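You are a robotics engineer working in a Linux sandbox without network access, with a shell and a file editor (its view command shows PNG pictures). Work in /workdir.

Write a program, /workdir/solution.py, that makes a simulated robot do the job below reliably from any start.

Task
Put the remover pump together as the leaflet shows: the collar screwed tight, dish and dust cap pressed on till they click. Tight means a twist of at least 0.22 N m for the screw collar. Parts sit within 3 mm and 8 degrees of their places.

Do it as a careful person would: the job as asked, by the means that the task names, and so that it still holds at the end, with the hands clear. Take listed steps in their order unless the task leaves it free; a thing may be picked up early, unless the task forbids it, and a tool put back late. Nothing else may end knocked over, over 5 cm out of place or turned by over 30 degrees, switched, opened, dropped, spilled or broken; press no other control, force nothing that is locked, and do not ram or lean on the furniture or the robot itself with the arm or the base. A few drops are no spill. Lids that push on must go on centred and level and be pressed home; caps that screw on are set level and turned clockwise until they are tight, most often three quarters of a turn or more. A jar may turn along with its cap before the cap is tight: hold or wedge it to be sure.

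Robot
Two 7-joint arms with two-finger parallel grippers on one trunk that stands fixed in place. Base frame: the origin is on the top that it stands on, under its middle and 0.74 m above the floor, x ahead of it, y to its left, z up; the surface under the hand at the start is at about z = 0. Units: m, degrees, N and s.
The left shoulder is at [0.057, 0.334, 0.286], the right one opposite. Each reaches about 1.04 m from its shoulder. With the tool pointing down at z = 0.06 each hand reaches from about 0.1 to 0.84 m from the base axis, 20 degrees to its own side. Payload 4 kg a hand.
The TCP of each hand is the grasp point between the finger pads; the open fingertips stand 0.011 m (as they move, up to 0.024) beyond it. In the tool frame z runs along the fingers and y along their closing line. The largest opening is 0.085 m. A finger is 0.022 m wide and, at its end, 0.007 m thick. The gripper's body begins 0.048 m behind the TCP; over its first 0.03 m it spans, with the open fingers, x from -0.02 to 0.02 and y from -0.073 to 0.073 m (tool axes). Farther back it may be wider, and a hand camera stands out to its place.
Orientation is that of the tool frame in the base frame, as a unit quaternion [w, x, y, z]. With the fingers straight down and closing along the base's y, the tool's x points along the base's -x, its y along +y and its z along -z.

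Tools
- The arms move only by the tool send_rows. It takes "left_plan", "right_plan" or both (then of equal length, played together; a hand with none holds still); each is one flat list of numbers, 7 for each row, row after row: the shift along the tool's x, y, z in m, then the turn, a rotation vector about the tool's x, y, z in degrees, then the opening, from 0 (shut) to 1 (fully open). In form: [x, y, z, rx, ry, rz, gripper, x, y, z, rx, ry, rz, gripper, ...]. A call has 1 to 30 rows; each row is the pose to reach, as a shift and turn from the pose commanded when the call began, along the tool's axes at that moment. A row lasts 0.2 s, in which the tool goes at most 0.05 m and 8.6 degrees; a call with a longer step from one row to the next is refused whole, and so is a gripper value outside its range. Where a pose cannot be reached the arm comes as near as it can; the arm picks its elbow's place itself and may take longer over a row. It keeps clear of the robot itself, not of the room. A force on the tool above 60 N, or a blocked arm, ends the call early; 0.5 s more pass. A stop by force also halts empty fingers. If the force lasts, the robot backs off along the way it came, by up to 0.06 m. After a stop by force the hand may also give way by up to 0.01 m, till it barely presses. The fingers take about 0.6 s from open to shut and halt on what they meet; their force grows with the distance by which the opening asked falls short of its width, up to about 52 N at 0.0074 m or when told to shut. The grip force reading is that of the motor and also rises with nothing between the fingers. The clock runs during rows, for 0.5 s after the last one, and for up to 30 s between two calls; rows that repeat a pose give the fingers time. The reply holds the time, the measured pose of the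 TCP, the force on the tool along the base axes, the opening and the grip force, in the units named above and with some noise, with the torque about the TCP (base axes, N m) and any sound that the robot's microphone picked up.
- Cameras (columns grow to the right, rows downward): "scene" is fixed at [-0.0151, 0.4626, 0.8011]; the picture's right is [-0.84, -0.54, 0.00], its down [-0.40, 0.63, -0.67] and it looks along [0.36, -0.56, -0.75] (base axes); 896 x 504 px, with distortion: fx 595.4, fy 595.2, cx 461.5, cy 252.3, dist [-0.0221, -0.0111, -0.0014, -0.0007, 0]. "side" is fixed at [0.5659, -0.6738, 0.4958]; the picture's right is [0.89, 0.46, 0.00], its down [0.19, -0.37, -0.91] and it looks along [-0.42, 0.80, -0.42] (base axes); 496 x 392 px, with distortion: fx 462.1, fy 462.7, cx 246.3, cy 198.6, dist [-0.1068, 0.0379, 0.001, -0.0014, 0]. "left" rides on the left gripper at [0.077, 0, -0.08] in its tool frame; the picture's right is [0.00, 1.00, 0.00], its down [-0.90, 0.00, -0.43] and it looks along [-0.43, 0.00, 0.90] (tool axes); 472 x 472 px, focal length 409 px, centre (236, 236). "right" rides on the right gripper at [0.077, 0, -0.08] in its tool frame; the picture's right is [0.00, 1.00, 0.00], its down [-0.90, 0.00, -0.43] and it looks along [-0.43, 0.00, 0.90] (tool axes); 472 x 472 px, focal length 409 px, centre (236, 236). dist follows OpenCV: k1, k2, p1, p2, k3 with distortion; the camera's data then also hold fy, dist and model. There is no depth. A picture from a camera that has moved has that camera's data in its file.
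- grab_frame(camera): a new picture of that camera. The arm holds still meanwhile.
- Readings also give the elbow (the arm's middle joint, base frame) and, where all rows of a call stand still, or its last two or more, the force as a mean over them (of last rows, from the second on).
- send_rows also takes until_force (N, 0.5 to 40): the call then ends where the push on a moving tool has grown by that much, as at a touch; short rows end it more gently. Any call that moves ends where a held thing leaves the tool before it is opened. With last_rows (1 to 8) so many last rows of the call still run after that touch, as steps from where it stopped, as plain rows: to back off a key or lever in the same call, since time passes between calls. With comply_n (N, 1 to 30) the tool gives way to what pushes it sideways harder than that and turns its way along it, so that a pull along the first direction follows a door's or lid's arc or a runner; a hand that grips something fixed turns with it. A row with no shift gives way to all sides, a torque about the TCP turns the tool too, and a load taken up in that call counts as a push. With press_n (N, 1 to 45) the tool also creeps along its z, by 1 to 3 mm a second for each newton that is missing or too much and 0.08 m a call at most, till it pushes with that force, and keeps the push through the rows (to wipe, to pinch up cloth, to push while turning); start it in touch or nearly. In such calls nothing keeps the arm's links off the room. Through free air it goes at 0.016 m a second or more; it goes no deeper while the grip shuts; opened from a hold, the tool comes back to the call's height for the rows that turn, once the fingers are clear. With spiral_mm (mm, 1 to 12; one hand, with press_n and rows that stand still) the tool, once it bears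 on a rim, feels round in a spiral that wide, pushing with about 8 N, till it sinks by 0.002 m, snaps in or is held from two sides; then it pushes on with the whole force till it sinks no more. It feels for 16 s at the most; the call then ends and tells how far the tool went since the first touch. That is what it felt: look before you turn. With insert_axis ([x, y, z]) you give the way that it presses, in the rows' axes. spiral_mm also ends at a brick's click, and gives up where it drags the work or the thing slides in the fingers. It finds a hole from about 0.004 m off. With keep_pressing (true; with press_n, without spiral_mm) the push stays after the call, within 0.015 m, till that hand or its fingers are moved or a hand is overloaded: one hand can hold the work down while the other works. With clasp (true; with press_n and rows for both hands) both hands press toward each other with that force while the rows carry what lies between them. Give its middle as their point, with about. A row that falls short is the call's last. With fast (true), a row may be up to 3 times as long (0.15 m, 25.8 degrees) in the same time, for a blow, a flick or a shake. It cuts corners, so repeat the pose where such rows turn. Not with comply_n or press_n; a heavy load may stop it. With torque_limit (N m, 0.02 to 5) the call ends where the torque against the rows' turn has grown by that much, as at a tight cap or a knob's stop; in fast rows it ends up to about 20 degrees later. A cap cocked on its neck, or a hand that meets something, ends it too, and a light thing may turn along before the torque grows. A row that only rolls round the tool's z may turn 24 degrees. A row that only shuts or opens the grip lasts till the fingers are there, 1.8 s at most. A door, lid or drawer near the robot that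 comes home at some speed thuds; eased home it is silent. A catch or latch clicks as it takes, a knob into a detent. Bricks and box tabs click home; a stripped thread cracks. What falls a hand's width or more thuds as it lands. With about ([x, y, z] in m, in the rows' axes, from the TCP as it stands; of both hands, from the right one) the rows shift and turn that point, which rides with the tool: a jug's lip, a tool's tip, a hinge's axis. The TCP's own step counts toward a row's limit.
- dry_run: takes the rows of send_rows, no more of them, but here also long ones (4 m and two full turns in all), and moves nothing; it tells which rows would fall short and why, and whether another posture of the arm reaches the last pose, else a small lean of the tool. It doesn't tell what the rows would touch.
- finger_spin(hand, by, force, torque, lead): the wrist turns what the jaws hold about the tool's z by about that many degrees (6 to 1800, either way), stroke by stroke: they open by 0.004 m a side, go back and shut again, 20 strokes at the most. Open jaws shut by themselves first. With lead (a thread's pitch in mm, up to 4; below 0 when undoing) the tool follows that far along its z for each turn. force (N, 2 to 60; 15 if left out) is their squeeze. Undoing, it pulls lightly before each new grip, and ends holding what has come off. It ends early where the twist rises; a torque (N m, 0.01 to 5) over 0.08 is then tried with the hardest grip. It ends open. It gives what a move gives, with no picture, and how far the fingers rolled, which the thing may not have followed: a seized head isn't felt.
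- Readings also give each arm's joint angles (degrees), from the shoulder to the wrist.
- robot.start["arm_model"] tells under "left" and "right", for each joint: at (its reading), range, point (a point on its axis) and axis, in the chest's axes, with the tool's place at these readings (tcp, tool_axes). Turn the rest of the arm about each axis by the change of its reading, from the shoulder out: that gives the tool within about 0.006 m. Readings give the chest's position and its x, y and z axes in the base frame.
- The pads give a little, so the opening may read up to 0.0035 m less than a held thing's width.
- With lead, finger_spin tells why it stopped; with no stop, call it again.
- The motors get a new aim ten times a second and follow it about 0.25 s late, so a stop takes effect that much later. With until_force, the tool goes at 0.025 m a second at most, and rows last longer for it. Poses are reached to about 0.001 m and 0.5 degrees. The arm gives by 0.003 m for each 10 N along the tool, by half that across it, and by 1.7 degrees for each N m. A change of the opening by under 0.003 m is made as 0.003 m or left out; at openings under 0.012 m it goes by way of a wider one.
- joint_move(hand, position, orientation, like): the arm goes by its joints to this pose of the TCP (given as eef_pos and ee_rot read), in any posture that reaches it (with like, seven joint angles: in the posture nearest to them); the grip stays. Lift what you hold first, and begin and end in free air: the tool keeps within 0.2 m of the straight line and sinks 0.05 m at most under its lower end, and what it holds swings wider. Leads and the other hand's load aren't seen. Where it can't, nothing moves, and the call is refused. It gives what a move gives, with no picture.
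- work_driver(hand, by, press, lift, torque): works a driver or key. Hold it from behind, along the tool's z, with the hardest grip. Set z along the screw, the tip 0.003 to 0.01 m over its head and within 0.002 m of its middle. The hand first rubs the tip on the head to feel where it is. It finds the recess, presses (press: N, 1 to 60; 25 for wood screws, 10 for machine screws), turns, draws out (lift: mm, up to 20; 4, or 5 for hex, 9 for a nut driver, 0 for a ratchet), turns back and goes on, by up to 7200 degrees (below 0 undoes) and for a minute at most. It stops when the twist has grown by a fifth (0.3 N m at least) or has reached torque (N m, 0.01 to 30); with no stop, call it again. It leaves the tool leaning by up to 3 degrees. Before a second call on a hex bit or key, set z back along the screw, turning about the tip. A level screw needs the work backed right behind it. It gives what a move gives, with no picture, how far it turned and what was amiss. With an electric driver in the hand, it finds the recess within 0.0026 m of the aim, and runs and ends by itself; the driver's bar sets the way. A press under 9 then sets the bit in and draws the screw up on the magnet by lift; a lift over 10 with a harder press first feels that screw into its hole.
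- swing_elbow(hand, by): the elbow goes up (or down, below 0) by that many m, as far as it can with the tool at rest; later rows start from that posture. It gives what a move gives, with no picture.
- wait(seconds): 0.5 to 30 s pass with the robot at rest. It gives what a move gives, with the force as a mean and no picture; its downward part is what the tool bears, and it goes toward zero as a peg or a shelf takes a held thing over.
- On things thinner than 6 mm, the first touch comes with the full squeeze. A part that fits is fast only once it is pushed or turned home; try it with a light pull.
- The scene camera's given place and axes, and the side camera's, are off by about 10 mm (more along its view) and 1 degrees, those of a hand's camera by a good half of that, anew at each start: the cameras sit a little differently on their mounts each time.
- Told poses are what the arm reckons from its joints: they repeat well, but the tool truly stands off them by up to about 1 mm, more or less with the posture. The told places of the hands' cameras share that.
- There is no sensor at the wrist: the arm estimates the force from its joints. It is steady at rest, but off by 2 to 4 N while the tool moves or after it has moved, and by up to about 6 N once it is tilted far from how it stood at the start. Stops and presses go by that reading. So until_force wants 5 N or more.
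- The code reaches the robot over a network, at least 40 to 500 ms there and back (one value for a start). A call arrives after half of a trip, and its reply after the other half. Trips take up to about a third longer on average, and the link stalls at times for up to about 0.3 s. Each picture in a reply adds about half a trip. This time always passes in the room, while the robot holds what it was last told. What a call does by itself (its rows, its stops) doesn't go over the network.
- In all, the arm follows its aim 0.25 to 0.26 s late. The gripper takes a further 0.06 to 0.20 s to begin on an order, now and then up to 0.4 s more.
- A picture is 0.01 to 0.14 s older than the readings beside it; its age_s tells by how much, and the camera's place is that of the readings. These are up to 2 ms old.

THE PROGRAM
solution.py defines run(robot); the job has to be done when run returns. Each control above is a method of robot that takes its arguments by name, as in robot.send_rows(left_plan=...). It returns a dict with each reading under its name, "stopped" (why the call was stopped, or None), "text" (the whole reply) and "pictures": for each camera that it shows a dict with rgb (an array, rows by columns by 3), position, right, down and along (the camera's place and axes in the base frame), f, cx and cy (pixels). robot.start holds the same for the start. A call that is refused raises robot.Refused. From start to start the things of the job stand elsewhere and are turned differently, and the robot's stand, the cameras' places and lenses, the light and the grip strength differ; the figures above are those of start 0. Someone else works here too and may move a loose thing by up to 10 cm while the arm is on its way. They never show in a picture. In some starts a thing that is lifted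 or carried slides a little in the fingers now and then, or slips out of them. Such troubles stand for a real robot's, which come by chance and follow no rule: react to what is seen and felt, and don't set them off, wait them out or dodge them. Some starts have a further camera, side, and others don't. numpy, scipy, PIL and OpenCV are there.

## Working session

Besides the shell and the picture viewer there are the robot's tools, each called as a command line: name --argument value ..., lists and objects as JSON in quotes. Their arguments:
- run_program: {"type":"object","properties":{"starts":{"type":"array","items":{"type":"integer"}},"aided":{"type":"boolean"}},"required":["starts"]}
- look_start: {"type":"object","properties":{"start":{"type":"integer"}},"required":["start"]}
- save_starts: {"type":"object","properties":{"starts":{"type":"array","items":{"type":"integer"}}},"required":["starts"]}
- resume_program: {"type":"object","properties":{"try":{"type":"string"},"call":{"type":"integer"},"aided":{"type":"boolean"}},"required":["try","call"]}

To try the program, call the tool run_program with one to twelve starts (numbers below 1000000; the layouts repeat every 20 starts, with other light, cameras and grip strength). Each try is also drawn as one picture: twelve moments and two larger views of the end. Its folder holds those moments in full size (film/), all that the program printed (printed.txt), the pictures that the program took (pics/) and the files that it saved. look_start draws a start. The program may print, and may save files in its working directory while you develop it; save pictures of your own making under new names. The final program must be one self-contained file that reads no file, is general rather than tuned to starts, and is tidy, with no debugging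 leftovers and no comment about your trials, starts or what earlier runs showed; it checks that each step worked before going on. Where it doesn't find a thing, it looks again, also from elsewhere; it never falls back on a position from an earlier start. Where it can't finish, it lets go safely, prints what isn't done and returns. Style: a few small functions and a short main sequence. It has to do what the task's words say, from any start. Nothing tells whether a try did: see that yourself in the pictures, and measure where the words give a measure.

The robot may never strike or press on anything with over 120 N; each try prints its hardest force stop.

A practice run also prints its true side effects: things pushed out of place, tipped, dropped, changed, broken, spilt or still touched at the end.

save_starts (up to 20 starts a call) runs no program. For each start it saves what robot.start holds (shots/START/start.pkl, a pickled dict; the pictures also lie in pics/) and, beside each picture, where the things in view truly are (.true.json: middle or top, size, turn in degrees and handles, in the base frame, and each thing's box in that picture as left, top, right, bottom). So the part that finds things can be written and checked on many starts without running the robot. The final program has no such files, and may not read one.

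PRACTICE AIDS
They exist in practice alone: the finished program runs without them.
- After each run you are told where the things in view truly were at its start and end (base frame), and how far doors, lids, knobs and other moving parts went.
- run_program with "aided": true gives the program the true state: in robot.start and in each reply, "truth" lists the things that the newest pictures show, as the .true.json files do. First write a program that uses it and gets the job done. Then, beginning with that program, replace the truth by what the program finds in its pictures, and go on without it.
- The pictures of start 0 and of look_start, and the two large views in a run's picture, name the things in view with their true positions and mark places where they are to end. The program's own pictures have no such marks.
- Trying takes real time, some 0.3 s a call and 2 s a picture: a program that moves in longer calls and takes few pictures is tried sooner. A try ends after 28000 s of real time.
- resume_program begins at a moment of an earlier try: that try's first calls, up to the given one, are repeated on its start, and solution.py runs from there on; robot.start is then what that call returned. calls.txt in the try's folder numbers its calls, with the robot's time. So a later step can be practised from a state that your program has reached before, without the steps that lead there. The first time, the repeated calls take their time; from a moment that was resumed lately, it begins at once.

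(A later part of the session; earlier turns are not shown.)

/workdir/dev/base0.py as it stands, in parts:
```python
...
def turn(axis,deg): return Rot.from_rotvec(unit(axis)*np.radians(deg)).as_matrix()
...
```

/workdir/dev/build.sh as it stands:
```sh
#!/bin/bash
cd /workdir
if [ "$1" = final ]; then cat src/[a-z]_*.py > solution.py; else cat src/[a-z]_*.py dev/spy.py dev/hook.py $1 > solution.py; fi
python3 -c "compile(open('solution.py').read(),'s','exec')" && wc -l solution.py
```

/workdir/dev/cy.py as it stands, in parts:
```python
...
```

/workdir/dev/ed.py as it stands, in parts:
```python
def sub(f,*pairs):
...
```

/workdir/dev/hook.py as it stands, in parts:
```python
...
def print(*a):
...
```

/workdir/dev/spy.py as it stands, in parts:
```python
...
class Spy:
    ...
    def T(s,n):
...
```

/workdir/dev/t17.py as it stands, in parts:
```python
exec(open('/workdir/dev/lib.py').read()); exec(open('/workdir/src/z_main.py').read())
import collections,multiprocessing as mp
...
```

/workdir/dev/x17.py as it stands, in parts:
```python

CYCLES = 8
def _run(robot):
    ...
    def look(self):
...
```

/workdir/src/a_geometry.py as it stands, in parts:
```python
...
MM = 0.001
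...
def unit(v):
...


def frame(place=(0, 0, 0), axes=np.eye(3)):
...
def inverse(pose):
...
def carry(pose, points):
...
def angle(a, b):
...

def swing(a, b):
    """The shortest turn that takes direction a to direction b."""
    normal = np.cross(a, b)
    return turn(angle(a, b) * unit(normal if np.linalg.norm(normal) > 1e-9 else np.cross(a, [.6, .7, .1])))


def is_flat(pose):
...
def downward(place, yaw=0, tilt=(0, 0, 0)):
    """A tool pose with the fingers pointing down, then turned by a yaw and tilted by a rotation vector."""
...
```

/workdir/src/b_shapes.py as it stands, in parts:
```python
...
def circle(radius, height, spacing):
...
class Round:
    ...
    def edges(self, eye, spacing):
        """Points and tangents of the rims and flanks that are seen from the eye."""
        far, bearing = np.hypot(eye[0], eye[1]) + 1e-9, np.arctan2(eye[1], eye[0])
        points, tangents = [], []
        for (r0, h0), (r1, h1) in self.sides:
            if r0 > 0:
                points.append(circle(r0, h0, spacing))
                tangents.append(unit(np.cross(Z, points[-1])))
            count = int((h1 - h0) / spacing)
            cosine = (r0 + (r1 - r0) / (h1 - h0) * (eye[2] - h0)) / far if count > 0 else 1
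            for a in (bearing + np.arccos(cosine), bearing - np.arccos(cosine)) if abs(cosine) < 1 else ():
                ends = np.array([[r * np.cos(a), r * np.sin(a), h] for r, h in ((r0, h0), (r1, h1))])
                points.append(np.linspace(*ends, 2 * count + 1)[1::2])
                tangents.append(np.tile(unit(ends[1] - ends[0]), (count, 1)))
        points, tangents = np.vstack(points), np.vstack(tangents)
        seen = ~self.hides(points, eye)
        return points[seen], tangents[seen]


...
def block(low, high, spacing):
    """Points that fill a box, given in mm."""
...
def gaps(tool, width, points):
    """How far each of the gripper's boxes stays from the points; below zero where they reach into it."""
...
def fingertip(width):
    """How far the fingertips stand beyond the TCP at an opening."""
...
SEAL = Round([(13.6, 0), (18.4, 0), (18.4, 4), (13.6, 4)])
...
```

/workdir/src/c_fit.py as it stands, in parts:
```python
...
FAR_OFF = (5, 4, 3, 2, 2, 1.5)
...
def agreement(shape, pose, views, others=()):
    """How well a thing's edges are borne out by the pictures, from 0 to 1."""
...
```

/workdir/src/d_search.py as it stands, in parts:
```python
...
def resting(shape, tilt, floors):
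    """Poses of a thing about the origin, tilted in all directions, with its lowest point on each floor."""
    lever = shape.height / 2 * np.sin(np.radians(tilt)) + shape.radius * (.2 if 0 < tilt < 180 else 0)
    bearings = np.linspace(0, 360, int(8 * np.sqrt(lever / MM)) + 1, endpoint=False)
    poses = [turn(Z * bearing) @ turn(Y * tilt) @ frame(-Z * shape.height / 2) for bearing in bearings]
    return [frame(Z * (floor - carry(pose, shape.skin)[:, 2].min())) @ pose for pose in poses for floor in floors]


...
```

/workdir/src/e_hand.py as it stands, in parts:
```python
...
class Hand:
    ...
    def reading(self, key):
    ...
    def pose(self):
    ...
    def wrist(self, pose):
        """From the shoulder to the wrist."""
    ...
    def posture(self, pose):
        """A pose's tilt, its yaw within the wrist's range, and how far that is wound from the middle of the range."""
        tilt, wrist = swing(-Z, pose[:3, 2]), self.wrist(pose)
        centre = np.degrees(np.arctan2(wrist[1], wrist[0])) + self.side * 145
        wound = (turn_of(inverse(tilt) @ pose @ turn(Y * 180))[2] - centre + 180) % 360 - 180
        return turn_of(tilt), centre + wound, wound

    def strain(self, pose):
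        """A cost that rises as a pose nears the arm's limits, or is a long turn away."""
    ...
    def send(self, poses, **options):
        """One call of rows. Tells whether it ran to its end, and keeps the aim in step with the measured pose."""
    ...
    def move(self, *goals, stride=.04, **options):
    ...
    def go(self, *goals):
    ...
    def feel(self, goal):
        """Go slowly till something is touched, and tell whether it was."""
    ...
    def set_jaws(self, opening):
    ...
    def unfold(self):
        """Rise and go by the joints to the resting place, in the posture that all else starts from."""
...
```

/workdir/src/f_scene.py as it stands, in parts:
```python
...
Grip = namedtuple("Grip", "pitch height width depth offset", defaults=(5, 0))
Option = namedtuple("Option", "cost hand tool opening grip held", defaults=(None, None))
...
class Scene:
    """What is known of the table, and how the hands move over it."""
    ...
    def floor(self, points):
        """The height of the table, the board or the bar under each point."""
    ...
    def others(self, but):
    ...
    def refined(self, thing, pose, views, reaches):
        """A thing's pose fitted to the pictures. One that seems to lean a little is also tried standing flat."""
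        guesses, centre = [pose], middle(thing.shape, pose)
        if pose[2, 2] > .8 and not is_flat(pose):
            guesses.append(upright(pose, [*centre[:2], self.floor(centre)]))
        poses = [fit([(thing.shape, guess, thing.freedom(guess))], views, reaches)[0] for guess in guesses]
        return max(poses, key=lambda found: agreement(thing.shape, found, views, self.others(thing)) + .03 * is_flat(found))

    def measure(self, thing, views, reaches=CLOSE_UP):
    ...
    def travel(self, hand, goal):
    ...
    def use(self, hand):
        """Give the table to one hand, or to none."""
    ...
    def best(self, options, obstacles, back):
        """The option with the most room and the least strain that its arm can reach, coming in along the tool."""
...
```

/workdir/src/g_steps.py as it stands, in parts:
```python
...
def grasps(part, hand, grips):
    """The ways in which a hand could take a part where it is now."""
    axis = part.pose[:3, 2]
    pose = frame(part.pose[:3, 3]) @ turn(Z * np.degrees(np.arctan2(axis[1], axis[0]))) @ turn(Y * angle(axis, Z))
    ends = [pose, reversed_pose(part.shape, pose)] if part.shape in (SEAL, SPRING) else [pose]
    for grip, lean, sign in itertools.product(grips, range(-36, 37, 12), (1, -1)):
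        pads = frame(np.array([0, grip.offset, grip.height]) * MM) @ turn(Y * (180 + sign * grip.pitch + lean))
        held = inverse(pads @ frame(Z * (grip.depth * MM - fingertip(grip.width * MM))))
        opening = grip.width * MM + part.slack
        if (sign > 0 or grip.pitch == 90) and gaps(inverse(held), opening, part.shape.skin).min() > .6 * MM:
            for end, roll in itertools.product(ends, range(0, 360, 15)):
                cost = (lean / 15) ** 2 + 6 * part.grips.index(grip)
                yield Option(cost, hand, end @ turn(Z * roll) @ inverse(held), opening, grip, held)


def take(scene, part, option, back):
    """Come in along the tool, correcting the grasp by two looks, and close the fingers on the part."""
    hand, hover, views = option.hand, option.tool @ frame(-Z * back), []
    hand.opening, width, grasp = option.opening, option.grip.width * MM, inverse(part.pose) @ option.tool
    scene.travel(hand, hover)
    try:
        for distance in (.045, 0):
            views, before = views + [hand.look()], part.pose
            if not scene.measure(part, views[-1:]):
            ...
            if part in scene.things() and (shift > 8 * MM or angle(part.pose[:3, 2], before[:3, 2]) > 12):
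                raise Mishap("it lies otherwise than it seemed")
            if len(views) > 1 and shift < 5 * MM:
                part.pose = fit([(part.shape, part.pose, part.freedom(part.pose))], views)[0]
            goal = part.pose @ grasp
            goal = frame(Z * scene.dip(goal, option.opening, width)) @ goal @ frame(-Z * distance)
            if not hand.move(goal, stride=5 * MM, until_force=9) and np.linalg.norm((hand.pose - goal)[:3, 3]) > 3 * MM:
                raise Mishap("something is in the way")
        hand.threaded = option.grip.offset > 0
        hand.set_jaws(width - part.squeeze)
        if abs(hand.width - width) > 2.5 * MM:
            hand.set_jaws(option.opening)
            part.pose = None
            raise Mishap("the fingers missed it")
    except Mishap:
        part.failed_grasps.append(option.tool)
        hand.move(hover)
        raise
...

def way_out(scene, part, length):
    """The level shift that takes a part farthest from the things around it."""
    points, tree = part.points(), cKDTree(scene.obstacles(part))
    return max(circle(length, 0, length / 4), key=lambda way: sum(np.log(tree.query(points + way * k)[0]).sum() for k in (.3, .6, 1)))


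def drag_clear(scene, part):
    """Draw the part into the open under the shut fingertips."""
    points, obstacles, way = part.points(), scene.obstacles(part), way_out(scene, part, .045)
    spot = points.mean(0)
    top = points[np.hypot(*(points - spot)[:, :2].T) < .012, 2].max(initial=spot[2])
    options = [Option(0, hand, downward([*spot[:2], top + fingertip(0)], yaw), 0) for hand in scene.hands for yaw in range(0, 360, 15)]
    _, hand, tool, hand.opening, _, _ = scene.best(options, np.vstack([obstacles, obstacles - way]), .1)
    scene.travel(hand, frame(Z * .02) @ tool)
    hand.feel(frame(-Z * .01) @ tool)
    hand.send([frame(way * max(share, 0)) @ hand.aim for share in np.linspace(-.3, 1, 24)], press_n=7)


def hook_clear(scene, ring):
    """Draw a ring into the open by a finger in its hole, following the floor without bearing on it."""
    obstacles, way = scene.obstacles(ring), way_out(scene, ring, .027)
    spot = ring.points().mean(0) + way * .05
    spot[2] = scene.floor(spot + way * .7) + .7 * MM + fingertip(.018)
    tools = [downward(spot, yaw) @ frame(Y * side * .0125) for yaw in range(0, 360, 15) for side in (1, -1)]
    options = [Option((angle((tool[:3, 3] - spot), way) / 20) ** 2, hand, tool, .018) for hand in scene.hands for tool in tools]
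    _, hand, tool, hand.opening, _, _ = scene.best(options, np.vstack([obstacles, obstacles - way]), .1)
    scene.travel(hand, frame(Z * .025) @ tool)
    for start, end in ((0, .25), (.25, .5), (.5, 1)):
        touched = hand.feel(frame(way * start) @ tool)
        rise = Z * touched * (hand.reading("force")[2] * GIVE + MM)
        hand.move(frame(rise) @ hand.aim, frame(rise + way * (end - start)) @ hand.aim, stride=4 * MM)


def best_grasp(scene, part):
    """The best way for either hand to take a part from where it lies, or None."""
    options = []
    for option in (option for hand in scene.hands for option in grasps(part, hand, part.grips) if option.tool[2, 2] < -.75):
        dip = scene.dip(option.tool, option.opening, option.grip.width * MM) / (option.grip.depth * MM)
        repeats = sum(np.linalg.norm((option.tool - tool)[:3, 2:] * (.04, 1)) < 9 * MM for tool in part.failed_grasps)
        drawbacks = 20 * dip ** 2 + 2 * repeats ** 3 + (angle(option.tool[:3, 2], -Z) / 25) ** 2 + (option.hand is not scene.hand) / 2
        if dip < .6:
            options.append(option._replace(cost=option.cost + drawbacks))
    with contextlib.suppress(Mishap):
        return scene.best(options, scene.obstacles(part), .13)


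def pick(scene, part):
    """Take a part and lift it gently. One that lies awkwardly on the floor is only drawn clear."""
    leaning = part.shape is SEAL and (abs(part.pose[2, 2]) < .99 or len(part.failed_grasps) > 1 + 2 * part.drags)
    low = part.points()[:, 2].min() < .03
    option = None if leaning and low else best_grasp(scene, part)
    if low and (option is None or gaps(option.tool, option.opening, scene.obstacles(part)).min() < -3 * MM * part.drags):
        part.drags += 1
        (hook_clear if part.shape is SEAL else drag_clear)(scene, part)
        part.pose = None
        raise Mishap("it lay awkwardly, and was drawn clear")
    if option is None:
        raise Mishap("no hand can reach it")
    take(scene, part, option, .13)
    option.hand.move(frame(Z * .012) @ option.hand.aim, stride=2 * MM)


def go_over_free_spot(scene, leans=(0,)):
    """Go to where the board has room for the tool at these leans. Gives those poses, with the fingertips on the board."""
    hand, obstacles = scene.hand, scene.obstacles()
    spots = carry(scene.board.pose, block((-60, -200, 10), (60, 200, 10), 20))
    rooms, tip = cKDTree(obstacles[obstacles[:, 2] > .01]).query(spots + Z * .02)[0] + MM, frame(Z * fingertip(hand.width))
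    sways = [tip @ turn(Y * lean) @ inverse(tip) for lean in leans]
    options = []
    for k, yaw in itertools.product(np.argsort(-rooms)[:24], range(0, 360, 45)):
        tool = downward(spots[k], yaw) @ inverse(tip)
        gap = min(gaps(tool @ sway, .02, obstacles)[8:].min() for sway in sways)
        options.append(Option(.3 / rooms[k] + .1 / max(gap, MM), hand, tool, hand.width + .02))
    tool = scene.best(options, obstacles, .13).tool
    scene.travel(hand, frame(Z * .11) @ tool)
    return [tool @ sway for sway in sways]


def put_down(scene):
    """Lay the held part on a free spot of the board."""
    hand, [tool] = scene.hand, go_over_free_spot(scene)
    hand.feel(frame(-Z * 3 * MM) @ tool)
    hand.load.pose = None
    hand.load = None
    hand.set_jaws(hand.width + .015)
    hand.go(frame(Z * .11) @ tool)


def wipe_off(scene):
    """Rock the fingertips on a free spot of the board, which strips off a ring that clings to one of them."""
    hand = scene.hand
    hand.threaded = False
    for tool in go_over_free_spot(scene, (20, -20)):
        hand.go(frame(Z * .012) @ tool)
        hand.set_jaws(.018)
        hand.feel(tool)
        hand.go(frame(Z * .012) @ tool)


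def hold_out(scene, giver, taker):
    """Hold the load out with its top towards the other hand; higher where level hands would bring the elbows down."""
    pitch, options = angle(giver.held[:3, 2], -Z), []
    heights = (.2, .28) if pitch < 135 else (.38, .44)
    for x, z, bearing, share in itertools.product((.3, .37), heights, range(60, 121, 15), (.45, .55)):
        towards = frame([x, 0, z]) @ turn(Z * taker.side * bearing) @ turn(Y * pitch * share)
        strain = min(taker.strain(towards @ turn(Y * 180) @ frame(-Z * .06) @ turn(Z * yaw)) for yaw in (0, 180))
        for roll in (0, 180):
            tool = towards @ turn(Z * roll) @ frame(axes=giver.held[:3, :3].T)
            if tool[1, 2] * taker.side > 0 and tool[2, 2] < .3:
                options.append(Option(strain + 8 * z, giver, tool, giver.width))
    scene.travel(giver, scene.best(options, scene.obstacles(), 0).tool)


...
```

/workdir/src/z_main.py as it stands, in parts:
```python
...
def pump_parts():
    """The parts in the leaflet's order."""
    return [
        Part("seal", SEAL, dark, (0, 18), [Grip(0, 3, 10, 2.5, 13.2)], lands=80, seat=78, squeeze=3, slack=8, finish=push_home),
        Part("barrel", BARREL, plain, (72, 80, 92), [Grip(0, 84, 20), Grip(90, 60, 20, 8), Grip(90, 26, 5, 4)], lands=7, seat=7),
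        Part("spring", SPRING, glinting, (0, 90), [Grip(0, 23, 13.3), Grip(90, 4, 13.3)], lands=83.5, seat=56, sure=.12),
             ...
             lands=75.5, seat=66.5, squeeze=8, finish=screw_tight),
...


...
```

```bash
cd /workdir && for r in 038 039 040 041; do echo == $r; python3 dev/cy.py $r 2>&1 | grep -E '^\(|Error' ; done; ls runs/038_start312 runs/039_start318 | head -20; ls dev/x1[3-6].py; cat dev/x14.py | head -40
```

```text
== 038
== 039
== 040
(0, -0.7, 3) 18 lost 5.0 cling 1.0 [ 9.6 23.4  1.5] 180.0
(0, 0.5, 3) 24 lost 5.0 cling 1.0 [ 9.5 22.5  1.5] 180.0
(0, 1.5, 3) 20 lost 17.0 cling 1.0 [7.  0.2 0. ] 15.0
(20, 0, 3) 27 lost 6.0 cling 0.0 [ 4.5 40.   3. ] 180.0
(32, 0, 3) 18 lost 7.0 cling 0.0 [ 4.5 40.8  0. ] 180.0
== 041
('out', -3, 0, 0) 15 lost 0.0 cling 0.0 [21.7  2.9  0. ] 3.0
(0, -0.7, 3, 0) 23 lost 1.0 cling 8.0 [ 9.6 12.6  1. ] 4.0
(0, -0.7, 3, 1) 15 lost 0.0 cling 7.0 [ 9.6 11.4  1. ] 9.0
(0, -0.7, 8, 0) 10 lost 0.0 cling 2.0 [ 9.5 31.7  0. ] 1.0
(12, -0.7, 3, 0) 20 lost 17.0 cling 0.0 [5.9 1.  0. ] 14.0
(17, -0.7, 3, 0) 18 lost 0.0 cling 0.0 [ 4.9 13.3  5.5] 14.0
runs/038_start312:
calls.txt
film
film.png
fits.pkl
log.pkl
o032_seal.jpg
o034_seal.jpg
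o040_seal.jpg
o051_seal.jpg
o053_seal.jpg
o067_seal.jpg
o069_seal.jpg
o075_seal.jpg
o086_seal.jpg
o088_seal.jpg
o102_seal.jpg
o104_seal.jpg
o110_seal.jpg
o121_seal.jpg
dev/x13.py
dev/x14.py
dev/x15.py
dev/x16.py

def _run(robot):
    r = robot; scene = Scene(robot, pump_parts()); part = scene.parts[0]; rng = np.random.default_rng()
    for h in scene.hands: h.unfold()
    recover(scene)
    def tru(tag):
        h = scene.hand; h.look(); t = r.T('seal')
        if t is None: return tag + ' unseen'
        p = carry(inverse(h.pose), t['centre']) - Z * fingertip(h.width)
        return f"{tag} {np.round(p * 1e3).astype(int).tolist()}t{t['tilt']} {h.width*1e3:.1f}/{h.reading('grip_force')}".replace(', ', ',')
    for w, stride in ((32, .004), (28, .004), (32, .01), (22, .02)):
        line = []
        part.grips, part.squeeze, part.slack = [Grip(0, 2, w, 5 if part.pose[2, 3] > .016 else 2.5)], 0, (47 - w) * MM
        part.failed_grasps = []; part.drags = 5
        line.append(f"w{w} s{stride} from z{part.pose[2, 3] * 1e3:.0f}")
        try:
            pick(scene, part); line.append(tru('grip'))
            h = scene.hand; g = h.aim
            for z, s in ((.01, stride), (.03, stride), (.07, stride), (.15, .04)):
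                h.move(frame(Z * z) @ g, stride=s); line.append(tru(str(z)))
            h.move(frame(Z * .02) @ g, stride=.02); line.append(tru('back'))
            h.move(frame(Z * .002) @ g, stride=.004); h.load = None; h.set_jaws(.047); h.move(frame(Z * .05) @ g)
        except Mishap as e:
            line.append('TROUBLE ' + str(e))
        _print(*line); scene.hand.look()
        t = r.T('seal')
        if t is None: break
        part.pose = frame(np.array(t['centre']) - Z * .002)
```

```bash
cd /workdir && cat dev/x15.py | cut -c1-220; python3 - <<'E'
import glob,collections
for run in ('040','041'):
  for f in sorted(glob.glob(f'runs/{run}_*/cycles.txt')):
    S=collections.defaultdict(list)
    for l in open(f):
        if l[0]=='#': continue
        d=eval(l)
        lost=d['a'] is None or d['a'][2]<d['z0'][2]-15; cling=d['b'] is not None and d['b'][2]>-45
        if d['v'][0] in (0,17,20): S[d['v'][:3]].append(('L' if lost else 'C' if cling else '.')+'%d'%d['f0'])
    print(f[5:17],{k:' '.join(v) for k,v in sorted(S.items())})
E
```

```text
VARIANTS = [(0, .5, 3), (0, -.7, 3), (0, 1.5, 3), (20, 0, 3), (32, 0, 3)]
def _run(robot):
    r = robot; scene = Scene(robot, pump_parts()); part = scene.parts[0]; rng = np.random.default_rng(); out = open('cycles.txt', 'w')
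    for h in scene.hands: h.unfold()
    h = scene.hands[1]; scene.use(h); home = np.array(r.T('seal')['centre'])
    def tru():
        h.look(); t = r.T('seal')
        if t is None: return None
        return np.round((np.array(t['centre']) - h.pose[:3, 3]) * 1e3).astype(int).tolist() + [t['tilt']]
    c = home; h.opening = .018
    scene.travel(h, downward(c + Z * .08, -120))
    for k in range(36):
        lean, tip, squeeze = VARIANTS[rng.integers(len(VARIANTS))]; L = np.radians(lean)
        lo, hi = (-4 * np.tan(L), 4 / np.tan(L)) if lean else (0, 22)
        inner = np.sqrt(13.6 ** 2 - ((hi - lo) / 2) ** 2); w = (18.4 - inner - .4) * MM
        def tool(c):
            return downward(c - Z * .002, yaw) @ frame(np.array([-(lo + hi) / 2, (18.4 + inner) / 2, -tip]) * MM) @ turn(Y * lean) @ frame([.011, 0, -fingertip(w)])
        yaw = rng.uniform(-150, -80); g = tool(c + rng.normal(0, .5 * MM, 3) * (1, 1, 0))
        h.opening = w + .008
        h.move(frame(Z * .03) @ g); ok = h.move(g, stride=5 * MM, until_force=9); h.set_jaws(w - squeeze * MM)
        w0, f0, z0 = h.width, h.reading('grip_force'), np.round((c - h.pose[:3, 3]) * 1e3).astype(int).tolist()
        h.move(frame(Z * .12) @ g, frame([.06, -.05, .12]) @ g); w1, f1, a = h.width, h.reading('grip_force'), tru()
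        g = tool(home)
        h.move(frame(Z * .12) @ g, frame(Z * .01) @ g); h.move(frame(Z * .001) @ g, stride=3 * MM); h.set_jaws(h.width + .008); h.move(frame(Z * .08) @ g); b = tru()
        builtins.print(repr(dict(k=k, v=(lean, tip, squeeze), ok=ok, w0=round(w0 * 1e3, 1), f0=float(f0), z0=z0, w1=round(w1 * 1e3, 1), f1=float(f1), a=a, b=b)), file=out); out.flush()
        for _ in range(3):
            t = r.T('seal')
            if t is not None and t['centre'][2] > .05 and b[2] > -40:
                h.move(frame(Z * .005) @ g); h.set_jaws(.08); h.set_jaws(.02); h.move(frame(Z * .08) @ g); b = tru(); builtins.print('# shake', b, file=out)
        if r.T('seal') is None: scene.overhead(h, [(.3, .1)])
        t = r.T('seal')
        if t is None or t['centre'][2] > .05: break
        c = np.array(t['centre'])
        h.move(frame(Z * (.16 - h.aim[2, 3])) @ h.aim, downward([*c[:2], .16], yaw))
040_start312 {(0, 0.5, 3): 'C21', (0, 1.5, 3): 'L0 L0', (20, 0, 3): '.35'}
040_start315 {(0, -0.7, 3): 'L8 .25 .26', (0, 0.5, 3): '.13 .13 .26 .26 .27 .26 L0 .0 .9 .26', (0, 1.5, 3): 'L0 L24 .25 L0', (20, 0, 3): '.41 .14 L0 L0 .14 .14 L41 L0 L0 .13 .14'}
040_start316 {(0, -0.7, 3): '.27 L14 L0 .27 .27 L0 .26', (0, 0.5, 3): 'L0 .29 L0 L0 L0 .28 .24 .24', (0, 1.5, 3): 'L0 L0 L0 L0 L0 L0 L0 L0', (20, 0, 3): '.42 .42 L42 .42 .42 .43 .42 .43'}
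040_start317 {(0, -0.7, 3): '.11 C14 L0 .26 .23 .25 .23 .12', (0, 0.5, 3): '.24 .26 .14 .14 .24', (0, 1.5, 3): 'L0 L0 L0 L0 .0 C15', (20, 0, 3): '.40 .40 .15 .14 .13 .40 .41'}
041_start210 {(0, -0.7, 3): 'C23 C13 .24 .24 L12', (0, -0.7, 8): 'C25', (17, -0.7, 3): '.11 .13 .35'}
041_start215 {(0, -0.7, 3): '.27', (17, -0.7, 3): '.47 .46'}
041_start312 {(0, -0.7, 3): '.9 C9 C13 .9 C11', (0, -0.7, 8): '.34', (17, -0.7, 3): '.10 .35'}
041_start315 {(0, -0.7, 3): '.10 .27 .25 C25 C24 .25 C13', (0, -0.7, 8): '.39 .39', (17, -0.7, 3): '.40 .11'}
041_start316 {(0, -0.7, 3): '.26 C15', (17, -0.7, 3): '.43 .42'}
041_start318 {(0, -0.7, 3): 'C9 .10 .7 .12 C13 .14 .9 C8 C10 .13 C9 .11 .11 C12 .11 .12 .12 .14', (0, -0.7, 8): '.32 C31 .31 .27 .28 .27', (17, -0.7, 3): '.7 .7 .7 .13 .13 .8 .14'}
```

```bash
cd /workdir && cat > dev/x18.py <<'E'

CYCLES = 45
def _run(robot):
    r = robot; scene = Scene(robot, pump_parts()); rng = np.random.default_rng(); out = open('cycles.txt', 'w')
    for h in scene.hands: h.unfold()
    home = np.array(r.T('seal')['centre']); h = scene.hands[int(home[1] < .1)]; scene.use(h)
    def log(*a): builtins.print(*a, file=out); out.flush()
    def tru():
        h.look(); t = r.T('seal')
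        if t is None: return None
        return np.round((np.array(t['centre']) - h.pose[:3, 3]) * 1e3).astype(int).tolist() + [min(t['tilt'], 180 - t['tilt'])]
    h.opening = .018; c = home; bad = 0
    for k in range(CYCLES):
        lean = 22 * rng.choice([1, -1]) if rng.random() < .28 else 0; L = np.radians(lean)
        gap = rng.uniform(.1, 1.5) if not lean else rng.uniform(0, .8)
        if bad: gap = 0
        w = .005 if lean else .01
        while True:
            yaw = rng.uniform(-180, 180)
            tool = lambda c: downward(c - Z * .002, yaw) @ (frame(np.array([-2.2 * np.sign(lean), 15.8, -.5]) * MM) @ turn(Y * lean) @ frame([.011 * np.sign(lean), 0, -fingertip(w)]) if lean else frame([0, .0132, -.0005 - fingertip(w)]))
            if h.strain(tool(c)) < .4 and abs(tool(c)[1, 1]) > .7 and tool(c)[0, 0] < 0: break
            if rng.random() < .002: scene.use(scene.hands[h is scene.hands[0]]); h = scene.hand
        g = tool(c + rng.normal(0, .5 * MM, 3) * (1, 1, 0)); h.opening = w + .008
        if np.linalg.norm((h.aim - g)[:3, 3]) > .15: scene.travel(h, frame(Z * .06) @ g)
        h.move(frame(Z * .04) @ g, frame(Z * .007) @ g); ok = h.feel(frame(-Z * .005) @ g); zt, ft = h.pose[2, 3], float(h.reading('force')[2])
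        h.send([frame(Z * (zt - g[2, 3] + gap * MM)) @ g] * 2); z1 = h.pose[2, 3]
        h.set_jaws(w - 3 * MM); z2, w0, f0 = h.pose[2, 3], h.width, float(h.reading('grip_force'))
        h.move(frame(Z * .012) @ g, stride=.003); f1 = float(h.reading('grip_force'))
        g = tool(home)
        h.move(frame(Z * .1) @ g, frame([.03, -.02, .1]) @ g, frame(Z * .012) @ g); f2 = float(h.reading('grip_force'))
        a = tru() if lean else None
        if a: a = np.round(carry(inverse(h.pose), r.T('seal')['centre']) * 1e3 - carry(inverse(g), home) * 1e3).tolist() + a[3:]
        h.move(frame(Z * .0015) @ g, stride=4 * MM); h.set_jaws(h.width + .008); h.move(frame(Z * .04) @ g); b = tru()
        cling = b is not None and b[2] > -45
        log(repr(dict(k=k, bad=bad, lean=int(lean), gap=round(gap, 1), ok=ok, ft=ft, zt=round((zt - g[2, 3]) * 1e3, 1), h=round((z1 - zt) * 1e3, 1), h2=round((z2 - zt) * 1e3, 1), w0=round(w0 * 1e3, 1), f=(f0, f1, f2), a=a, cling=cling)).replace('np.float64', ''))
        for _ in range(3):
            if b is None or b[2] < -45: break
            for s in (1, -1):
                t = g @ frame(Z * fingertip(.01)) @ turn(Y * 20 * s) @ frame(-Z * fingertip(.01))
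                h.move(frame(Z * .012) @ t); h.feel(t); h.move(frame(Z * .012) @ t)
            h.move(frame(Z * .04) @ g); b = tru()
        t = r.T('seal')
        if t is None or bad > 4: break
        c = np.array(t['centre']); bad = bad + 1 if b[3] > 3 else 0
E
dev/build.sh dev/x18.py
```

```text
1463 solution.py
```

run_program --starts '[312,315,316,318]' --aided true

```text
start 312: the program ran to its end; ended at 1130 s after 647 calls; force stops 16, the hardest at 84 N; side effects: none; picture: runs/045_start312/film.png
truly, at the start (base frame, m): neck seal middle [0.246, 0.009, 0.02], turned -96.0 degrees; pump barrel middle [0.377, -0.006, 0.016], turned 106.0 degrees; coil spring middle [0.291, 0.054, 0.024], turned 152.0 degrees; pump plunger middle [0.261, 0.16, 0.016], turned -170.0 degrees; screw collar middle [0.325, -0.166, 0.025], turned 83.0 degrees; pump dish middle [0.242, -0.06, 0.018], turned -167.0 degrees; dust cap middle [0.385, -0.21, 0.02], turned -15.0 degrees; remover pump leaflet middle [0.545, -0.123, 0.133], turned -96.0 degrees; ribbon reel middle [0.533, -0.436, 0.015], turned -6.0 degrees; pump bottle middle [0.316, -0.089, 0.051], turned -96.0 degrees; small work board middle [0.276, -0.085, 0.037], turned -96.0 degrees; ribbon reel middle [0.478, -0.561, 0.015], turned -6.0 degrees
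truly, at the end (base frame, m): neck seal middle [0.367, -0.084, 0.012], turned 95.0 degrees; pump barrel middle [0.437, -0.115, 0.015], turned -33.0 degrees; coil spring middle [0.351, 0.007, 0.016], turned 66.0 degrees; pump plunger middle [0.261, 0.16, 0.016], turned -170.0 degrees; screw collar middle [0.354, -0.223, 0.025], turned 69.0 degrees; pump dish middle [0.297, -0.102, 0.018], turned -180.0 degrees; dust cap middle [0.421, -0.224, 0.02], turned -6.0 degrees; small work board middle [0.327, -0.133, 0.037], turned -109.0 degrees; pump bottle middle [0.363, -0.147, 0.051], turned -110.0 degrees; remover pump leaflet middle [0.56, -0.131, 0.133], turned -100.0 degrees; purple shorts middle [0.322, 0.462, 0.038], its own corners (two of the hem, then the upper outer ends) [[0.306, 0.418, 0.005], [0.437, 0.413, 0.005], [0.447, 0.516, 0.01], [0.303, 0.558, 0.006]], the middle of its top edge [0.4, 0.474, 0.005], 18% lying open; washing tub middle [0.343, 0.466, 0.043], turned -6.0 degrees

start 315: the program ran to its end; ended at 723 s after 504 calls; force stops 0; side effects: none; picture: runs/045_start315/film.png
truly, at the start (base frame, m): neck seal middle [0.284, 0.163, 0.02], turned -92.0 degrees; pump barrel middle [0.418, 0.241, 0.015], turned 123.0 degrees; coil spring middle [0.326, -0.027, 0.024], turned 59.0 degrees; pump plunger middle [0.346, 0.296, 0.026], turned -108.0 degrees; screw collar middle [0.434, 0.034, 0.015], turned 35.0 degrees; pump dish middle [0.351, -0.191, 0.008], turned 111.0 degrees; dust cap middle [0.289, -0.13, 0.03], turned 4.0 degrees; remover pump leaflet middle [0.59, 0.064, 0.133], turned -92.0 degrees; ribbon reel middle [0.605, -0.257, 0.015], turned -2.0 degrees; pump bottle middle [0.361, 0.071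, 0.051], turned -92.0 degrees; ribbon reel middle [0.561, -0.386, 0.015], turned -2.0 degrees; small work board middle [0.321, 0.072, 0.037], turned -92.0 degrees; wrapping paper pack middle [0.624, 0.493, 0.016], turned -89.0 degrees
truly, at the end (base frame, m): neck seal middle [0.283, 0.163, 0.019], turned -125.0 degrees; pump barrel middle [0.43, 0.238, 0.015], turned 125.0 degrees; coil spring middle [0.331, -0.028, 0.024], turned 57.0 degrees; pump plunger middle [0.359, 0.294, 0.026], turned -110.0 degrees; screw collar middle [0.44, 0.033, 0.015], turned 35.0 degrees; pump dish middle [0.351, -0.191, 0.008], turned 111.0 degrees; dust cap middle [0.291, -0.13, 0.03], turned 3.0 degrees; small work board middle [0.328, 0.071, 0.037], turned -93.0 degrees; pump bottle middle [0.368, 0.069, 0.051], turned -93.0 degrees; purple shorts middle [0.323, 0.621, 0.038], its own corners (two of the hem, then the upper outer ends) [[0.31, 0.576, 0.005], [0.441, 0.581, 0.005], [0.443, 0.685, 0.01], [0.296, 0.715, 0.006]], the middle of its top edge [0.399, 0.639, 0.005], 18% lying open; washing tub middle [0.343, 0.627, 0.043], turned -2.0 degrees; remover pump leaflet middle [0.59, 0.064, 0.133], turned -92.0 degrees

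start 316: the program ran to its end; ended at 204 s after 137 calls; force stops 0; side effects: none; picture: runs/045_start316/film.png
truly, at the start (base frame, m): neck seal middle [0.251, 0.131, 0.02], turned -88.0 degrees; pump barrel middle [0.387, -0.142, 0.019], turned -31.0 degrees; coil spring middle [0.283, 0.008, 0.024], turned 13.0 degrees; pump plunger middle [0.279, 0.307, 0.016], turned -84.0 degrees; screw collar middle [0.396, -0.022, 0.022], turned 111.0 degrees; pump dish middle [0.256, -0.049, 0.018], turned -88.0 degrees; dust cap middle [0.297, -0.177, 0.03], turned 95.0 degrees; remover pump leaflet middle [0.554, 0.106, 0.133], turned -86.0 degrees; pump bottle middle [0.334, 0.044, 0.051], turned -88.0 degrees; small work board middle [0.294, 0.043, 0.037], turned -88.0 degrees; ribbon reel middle [0.602, -0.265, 0.015], turned 2.0 degrees; ribbon reel middle [0.567, -0.397, 0.015], turned 2.0 degrees; wrapping paper pack middle [0.567, 0.484, 0.016], turned -85.0 degrees
truly, at the end (base frame, m): neck seal middle [0.249, 0.142, 0.017], turned -48.0 degrees; pump barrel middle [0.387, -0.142, 0.019], turned -31.0 degrees; coil spring middle [0.283, 0.008, 0.024], turned 13.0 degrees; pump plunger middle [0.279, 0.307, 0.016], turned -84.0 degrees; screw collar middle [0.399, -0.022, 0.021], turned 111.0 degrees; pump dish middle [0.256, -0.049, 0.018], turned -88.0 degrees; dust cap middle [0.297, -0.178, 0.03], turned 95.0 degrees; small work board middle [0.294, 0.042, 0.037], turned -88.0 degrees; pump bottle middle [0.334, 0.044, 0.051], turned -88.0 degrees; remover pump leaflet middle [0.554, 0.106, 0.133], turned -86.0 degrees; purple shorts middle [0.257, 0.59, 0.038], its own corners (two of the hem, then the upper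 outer ends) [[0.248, 0.544, 0.005], [0.378, 0.559, 0.005], [0.372, 0.663, 0.01], [0.223, 0.682, 0.006]], the middle of its top edge [0.331, 0.614, 0.005], 18% lying open; washing tub middle [0.277, 0.597, 0.043], turned 2.0 degrees; wrapping paper pack middle [0.567, 0.484, 0.016], turned -85.0 degrees

start 318: the program ran to its end; ended at 697 s after 531 calls; force stops 0; side effects: none; picture: runs/045_start318/film.png
truly, at the start (base frame, m): neck seal middle [0.32, 0.154, 0.02], turned -96.0 degrees; pump barrel middle [0.477, -0.026, 0.011], turned -4.0 degrees; coil spring middle [0.384, -0.092, 0.024], turned 68.0 degrees; pump plunger middle [0.457, 0.276, 0.026], turned -93.0 degrees; screw collar middle [0.387, -0.025, 0.025], turned 41.0 degrees; pump dish middle [0.3, -0.025, 0.018], turned -96.0 degrees; dust cap middle [0.317, -0.142, 0.03], turned -50.0 degrees; pump bottle middle [0.39, 0.057, 0.051], turned -96.0 degrees; remover pump leaflet middle [0.619, 0.033, 0.133], turned -96.0 degrees; small work board middle [0.351, 0.061, 0.037], turned -96.0 degrees
truly, at the end (base frame, m): neck seal middle [0.321, 0.154, 0.02], turned -100.0 degrees; pump barrel middle [0.477, -0.026, 0.011], turned -4.0 degrees; coil spring middle [0.384, -0.092, 0.024], turned 68.0 degrees; pump plunger middle [0.457, 0.276, 0.026], turned -93.0 degrees; screw collar middle [0.387, -0.025, 0.025], turned 41.0 degrees; pump dish middle [0.3, -0.025, 0.018], turned -96.0 degrees; dust cap middle [0.32, -0.142, 0.03], turned -50.0 degrees; pump bottle middle [0.39, 0.057, 0.051], turned -96.0 degrees; small work board middle [0.351, 0.061, 0.037], turned -96.0 degrees; remover pump leaflet middle [0.619, 0.033, 0.133], turned -96.0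 degrees; purple shorts middle [0.391, 0.608, 0.038], its own corners (two of the hem, then the upper outer ends) [[0.376, 0.564, 0.005], [0.507, 0.56, 0.005], [0.515, 0.664, 0.01], [0.371, 0.704, 0.006]], the middle of its top edge [0.468, 0.621, 0.005], 18% lying open; washing tub middle [0.412, 0.612, 0.043], turned -6.0 degrees
```

```bash
cd /workdir; cat > dev/cy2.py <<'E'
import glob,sys,collections,numpy as np
R=[]
for f in sorted(glob.glob(f'runs/{sys.argv[1]}_*/cycles.txt')):
    D=[eval(l) for l in open(f)]
    print(f[5:17],len(D),' '.join(('c' if d['lean'] else '')+('!' if d['bad'] else '')+('%.1f'%d['h'])+('M' if d['f'][0]<3 else 'L' if d['f'][1]<1 else 'X' if d['f'][2]<1 else 'C' if d['cling'] else '') for d in D))
    G=[d for d in D if not d['bad'] and abs(d['zt'])<2.5]
    print('  zt',np.round(np.percentile([d['zt'] for d in G if not d['lean']],[0,10,50,90,100]),1),'h-gap',np.round(np.percentile([d['h']-d['gap'] for d in G],[0,10,50,90,100]),1),'ft',np.percentile([d['ft'] for d in G],[0,50,100]))
    R+=G
print([(d['lean'],d['a']) for d in R if d['lean']][:24])
E
python3 dev/cy2.py 045 | sed 's/\.0,/,/g; s/, /,/g'; grep -n -m3 -i "force.*stop\|STOP" runs/045_start312/trace.txt | cut -c1-250
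```

```text
045_start312 45 0.4 0.7C c-0.3 0.0C 0.8C 1.1C 1.1 0.1C 1.1C 0.0C 1.8 1.3C 0.6C 0.0C c0.7 1.2C 1.6 0.0C 0.9 1.1C 1.2C 1.0C 1.0C 1.2X c0.0M c1.1M 1.2M 0.6M c-0.7M 1.0M 0.8 0.8M 2.7 2.0 0.0M 0.7 1.2 1.2M 1.0M 0.8M 0.4 c3.8M c2.8M 1.3M 1.2M
  zt [-1.9 -1.8 -1.6 -0.8  1.2] h-gap [-0.7 -0.4  0.   0.4  0.7] ft [-0.8  0.1  1.6]
045_start315 45 1.2C 0.0 c0.7 0.7 c0.0 0.8C 1.4 0.1 1.1C c1.0 1.0X !0.1M c!0.3 1.1 1.0 1.3 0.1 1.0 c0.1 1.3 0.4 0.1 0.1 -0.1X c0.2 -0.3 1.3 0.0 -0.2 c0.0 c0.0 0.2 0.3 -0.1 0.3 1.2 0.8 1.0C c0.2 0.2X c1.0M c0.0 c!0.4 !0.0X 1.4
  zt [-0.9 -0.8 -0.7 -0.6 -0.4] h-gap [-0.8 -0.5 -0.1  0.2  0.5] ft [0.8 2.2 3.5]
045_start316 12 c0.0 0.1 c0.0 c-0.1X !0.1 0.3 0.0 c!0.3X c!-0.2M !0.0M c!-0.1M !0.1M
  zt [-1.3 -1.3 -1.2 -1.1 -1.1] h-gap [-0.6 -0.6 -0.4 -0.1  0. ] ft [1.2 2.6 3.2]
045_start318 45 c0.0 c0.0 1.3 c0.1 1.4 c0.0 c0.0 c-0.3 c0.1 c0.1 1.0 1.2 -0.1 1.8M c-0.2 1.2 c1.1 0.9 1.1 0.7 0.9 0.1 c0.0 0.1 c1.2 -0.1C c0.0 0.0 1.0 1.3 0.2 c1.2 -0.3C -0.2C c0.1 c-0.1 c0.0 0.1 0.1 1.1 0.7 1.4 c0.0 1.0 c0.0
  zt [-1.2 -1.2 -1.  -0.9 -0.8] h-gap [-0.8 -0.6 -0.2  0.6  1. ] ft [0.1  1.65 3.4 ]
[(-22,[0,0,-1,1]),(-22,[1,0,-2,2]),(-22,[1,-0,-0,1]),(22,[-0,1,-0,0]),(22,[0,0,-0,0]),(-22,[1,1,-1,1]),(-22,[1,0,-0,1]),(22,[-0,0,-1,0]),(22,[-0,0,-1,1]),(22,[-1,0,-1,3]),(-22,[1,0,-1,1]),(-22,[39,12,91,27]),(-22,[1,0,-0,0]),(22,[-1,-0,-1,1]),(22,[-0,0,-1,0]),(-22,[0,0,-1,0]),(22,[-0,0,-1,1]),(22,[-2,-0,-0,3]),(22,[-1,0,-0,3]),(-22,[0,0,-2,10]),(22,[-1,0,-1,1]),(-22,[1,-1,-1,1]),(-22,[-1,-0,-1,1]),(22,[-1,-1,0,0])]
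9:9 r t=22.6 p=[254.5 19.3 41.2] F=[0.0 0.0 -0.4] M=[0.04 -0.07 -0.08] w=18.5/0.3 {'until_force': 5} ["stopped in row 5 (right hand): the force on the tool changed by as much as was asked; the commanded pose now lies on the row's line as far along as
19:19 r t=39.7 p=[249.3 22.2 41.5] F=[0.4 1.3 0.1] M=[-0.14 -0.04 0.1] w=18.1/0.2 {'until_force': 5} ["stopped in row 5 (right hand): the force on the tool changed by as much as was asked; the commanded pose now lies on the row's line as far along as
29:29 r t=56.8 p=[257.0 20.3 42.7] F=[-0.7 0.9 -0.5] M=[-0.16 -0.22 0.11] w=18.5/0.0 {'until_force': 5} ["stopped in row 5 (right hand): the force on the tool changed by as much as was asked; the commanded pose now lies on the row's line as far along
```

```bash
cd /workdir && python3 - <<'E'
exec(open('/workdir/dev/ed.py').read())
sub('f_scene.py', '''        return max(poses, key=lambda found: agreement(thing.shape, found, views, self.others(thing)) + .03 * is_flat(found))
''', '''        favour = .03 if reaches is FAR_OFF or angle(poses[0][:3, 2], Z) < 10 else -.05
        return max(poses, key=lambda found: agreement(thing.shape, found, views, self.others(thing)) + favour * is_flat(found))
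''')
sub('z_main.py', 'dark, (0, 18), [Grip(0, 3, 10', 'dark, (0, 18, 40), [Grip(0, 3, 10')
sub('g_steps.py', '''def take(scene, part, option, back):''', '''def sound(hand):
    """Feel for the floor along the tool, and come down again to just above it."""
    start = hand.aim
    hand.feel(start @ frame(Z * 5 * MM))
    depth = min((inverse(start) @ hand.pose)[2, 3] - .9 * MM, 1.5 * MM)
    hand.move(start @ frame(Z * (depth - 8 * MM)), start @ frame(Z * depth), stride=3 * MM)


def take(scene, part, option, back):''',
'''        hand.threaded = option.grip.offset > 0
''', '''        if part.shape is SEAL:
            hand.threaded = True
            sound(hand)
''',
('def way_out(', 'def drag_clear('), '''def ways_out(scene, part, length):
    """Level shifts of a part, and how much each would leave it nearer to the things around it than the best one."""
    points, tree, ways = part.points(), cKDTree(scene.obstacles(part)), circle(length, 0, length / 4)
    room = np.array([np.mean([np.log(tree.query(points + way * k)[0]) for k in (.3, .6, 1)]) for way in ways])
    return ways, room.max() - room


''',
'''    points, obstacles, way = part.points(), scene.obstacles(part), way_out(scene, part, .045)
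    spot = points.mean(0)
''', '''    points, obstacles, (ways, nearness) = part.points(), scene.obstacles(part), ways_out(scene, part, .045)
    spot, way = points.mean(0), ways[nearness.argmin()]
''',
('def hook_clear(', 'def best_grasp('), '''def hook_clear(scene, ring):
    """Draw a ring into the open by a finger in its hole, following the floor without bearing on it."""
    spot, options = ring.points().mean(0) * (1, 1, 0), []
    for (way, nearness), hand, side in itertools.product(zip(*ways_out(scene, ring, .0138)), scene.hands, (90, -90)):
        height = scene.floor(spot + way * 1.3) + fingertip(.018)
        options.append(Option(60 * nearness, hand, downward(spot + way + Z * height, bearing(way) + side), .018))
    _, hand, tool, hand.opening, _, _ = scene.best(options, scene.obstacles(ring), .1)
    way = unit(tool[:3, 3] * (1, 1, 0) - spot)
    scene.travel(hand, frame(Z * .025) @ tool)
    for start, end in ((0, .005), (.005, .016), (.016, .033)):
        rise = Z * MM * hand.feel(frame(way * start) @ tool)
        hand.move(frame(rise) @ hand.aim, frame(rise + way * (end - start)) @ hand.aim, stride=4 * MM)


''',
'''    leaning = part.shape is SEAL and (abs(part.pose[2, 2]) < .99 or len(part.failed_grasps) > 1 + 2 * part.drags)
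    low = part.points()[:, 2].min() < .03
    option = None if leaning and low else best_grasp(scene, part)
''', '''    low, stubborn = part.points()[:, 2].min() < .03, part.shape is SEAL and len(part.failed_grasps) > 1 + 2 * part.drags
    option = None if low and stubborn else best_grasp(scene, part)
''',
('def go_over_free_spot(', 'def put_down('), '''def go_over_free_spot(scene, leans=(0,)):
    """Go to where the board has room for the tool at these leans. Gives those poses, with the fingertips on the board."""
    hand, obstacles, options = scene.hand, scene.obstacles(), []
    spots, tip = carry(scene.board.pose, block((-50, -200, 10), (50, 200, 10), 25)), frame(Z * fingertip(hand.width))
    sways, tall = [tip @ turn(Y * lean) @ inverse(tip) for lean in leans], obstacles[obstacles[:, 2] > .035][::5]
    for (spot, room), yaw in itertools.product(zip(spots, cKDTree(obstacles).query(spots + Z * .01)[0] + MM), range(0, 360, 45)):
        tool = downward(spot, yaw) @ inverse(tip)
        cost = max(hand.strain(tool @ sway) + .05 / max(gaps(tool @ sway, .02, tall).min(), MM) for sway in sways)
        options.append(Option(cost + .2 / room, hand, tool, hand.width + .02))
    tool = scene.best(options, obstacles, .13).tool
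    scene.travel(hand, frame(Z * .11) @ tool)
    return [tool @ sway for sway in sways]


''',
'''        hand.go(frame(Z * .012) @ tool)
        hand.set_jaws(.018)
        hand.feel(tool)
        hand.go(frame(Z * .012) @ tool)
''', '''        hand.move(frame(Z * .012) @ tool)
        hand.set_jaws(.018)
        hand.feel(tool)
        hand.move(frame(Z * .012) @ tool)
''',
'''turn(Z * np.degrees(np.arctan2(axis[1], axis[0])))''', 'turn(Z * bearing(axis))',
'''    for x, z, bearing, share in itertools.product((.3, .37), heights, range(60, 121, 15), (.45, .55)):
        towards = frame([x, 0, z]) @ turn(Z * taker.side * bearing)''', '''    for x, z, yaw, share in itertools.product((.3, .37), heights, range(60, 121, 15), (.45, .55)):
        towards = frame([x, 0, z]) @ turn(Z * taker.side * yaw)''')
sub('a_geometry.py', '''def swing(a, b):''', '''def bearing(v):
    return np.degrees(np.arctan2(v[1], v[0]))


def swing(a, b):''')
sub('e_hand.py', '''        tilt, wrist = swing(-Z, pose[:3, 2]), self.wrist(pose)
        centre = np.degrees(np.arctan2(wrist[1], wrist[0])) + self.side * 145
''', '''        tilt, centre = swing(-Z, pose[:3, 2]), bearing(self.wrist(pose)) + self.side * 145
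''')
sub('b_shapes.py', 'far, bearing = np.hypot', 'far, towards = np.hypot', '(bearing + np.arccos(cosine), bearing - np.arccos(cosine))', '(towards + np.arccos(cosine), towards - np.arccos(cosine))')
sub('d_search.py', 'bearings = np.linspace', 'yaws = np.linspace', '[turn(Z * bearing) @ turn(Y * tilt) @ frame(-Z * shape.height / 2) for bearing in bearings]', '[turn(Z * yaw) @ turn(Y * tilt) @ frame(-Z * shape.height / 2) for yaw in yaws]')
E
grep -n bearing src/*; sed -i 's/^CYCLES = 8/CYCLES = 7/' dev/x17.py; dev/build.sh dev/x17.py
```

```text
src/a_geometry.py:60:def bearing(v):
src/e_hand.py:44:        tilt, centre = swing(-Z, pose[:3, 2]), bearing(self.wrist(pose)) + self.side * 145
src/g_steps.py:8:    pose = frame(part.pose[:3, 3]) @ turn(Z * bearing(axis)) @ turn(Y * angle(axis, Z))
src/g_steps.py:85:    """Draw a ring into the open by a finger in its hole, following the floor without bearing on it."""
src/g_steps.py:89:        options.append(Option(60 * nearness, hand, downward(spot + way + Z * height, bearing(way) + side), .018))
1474 solution.py
```

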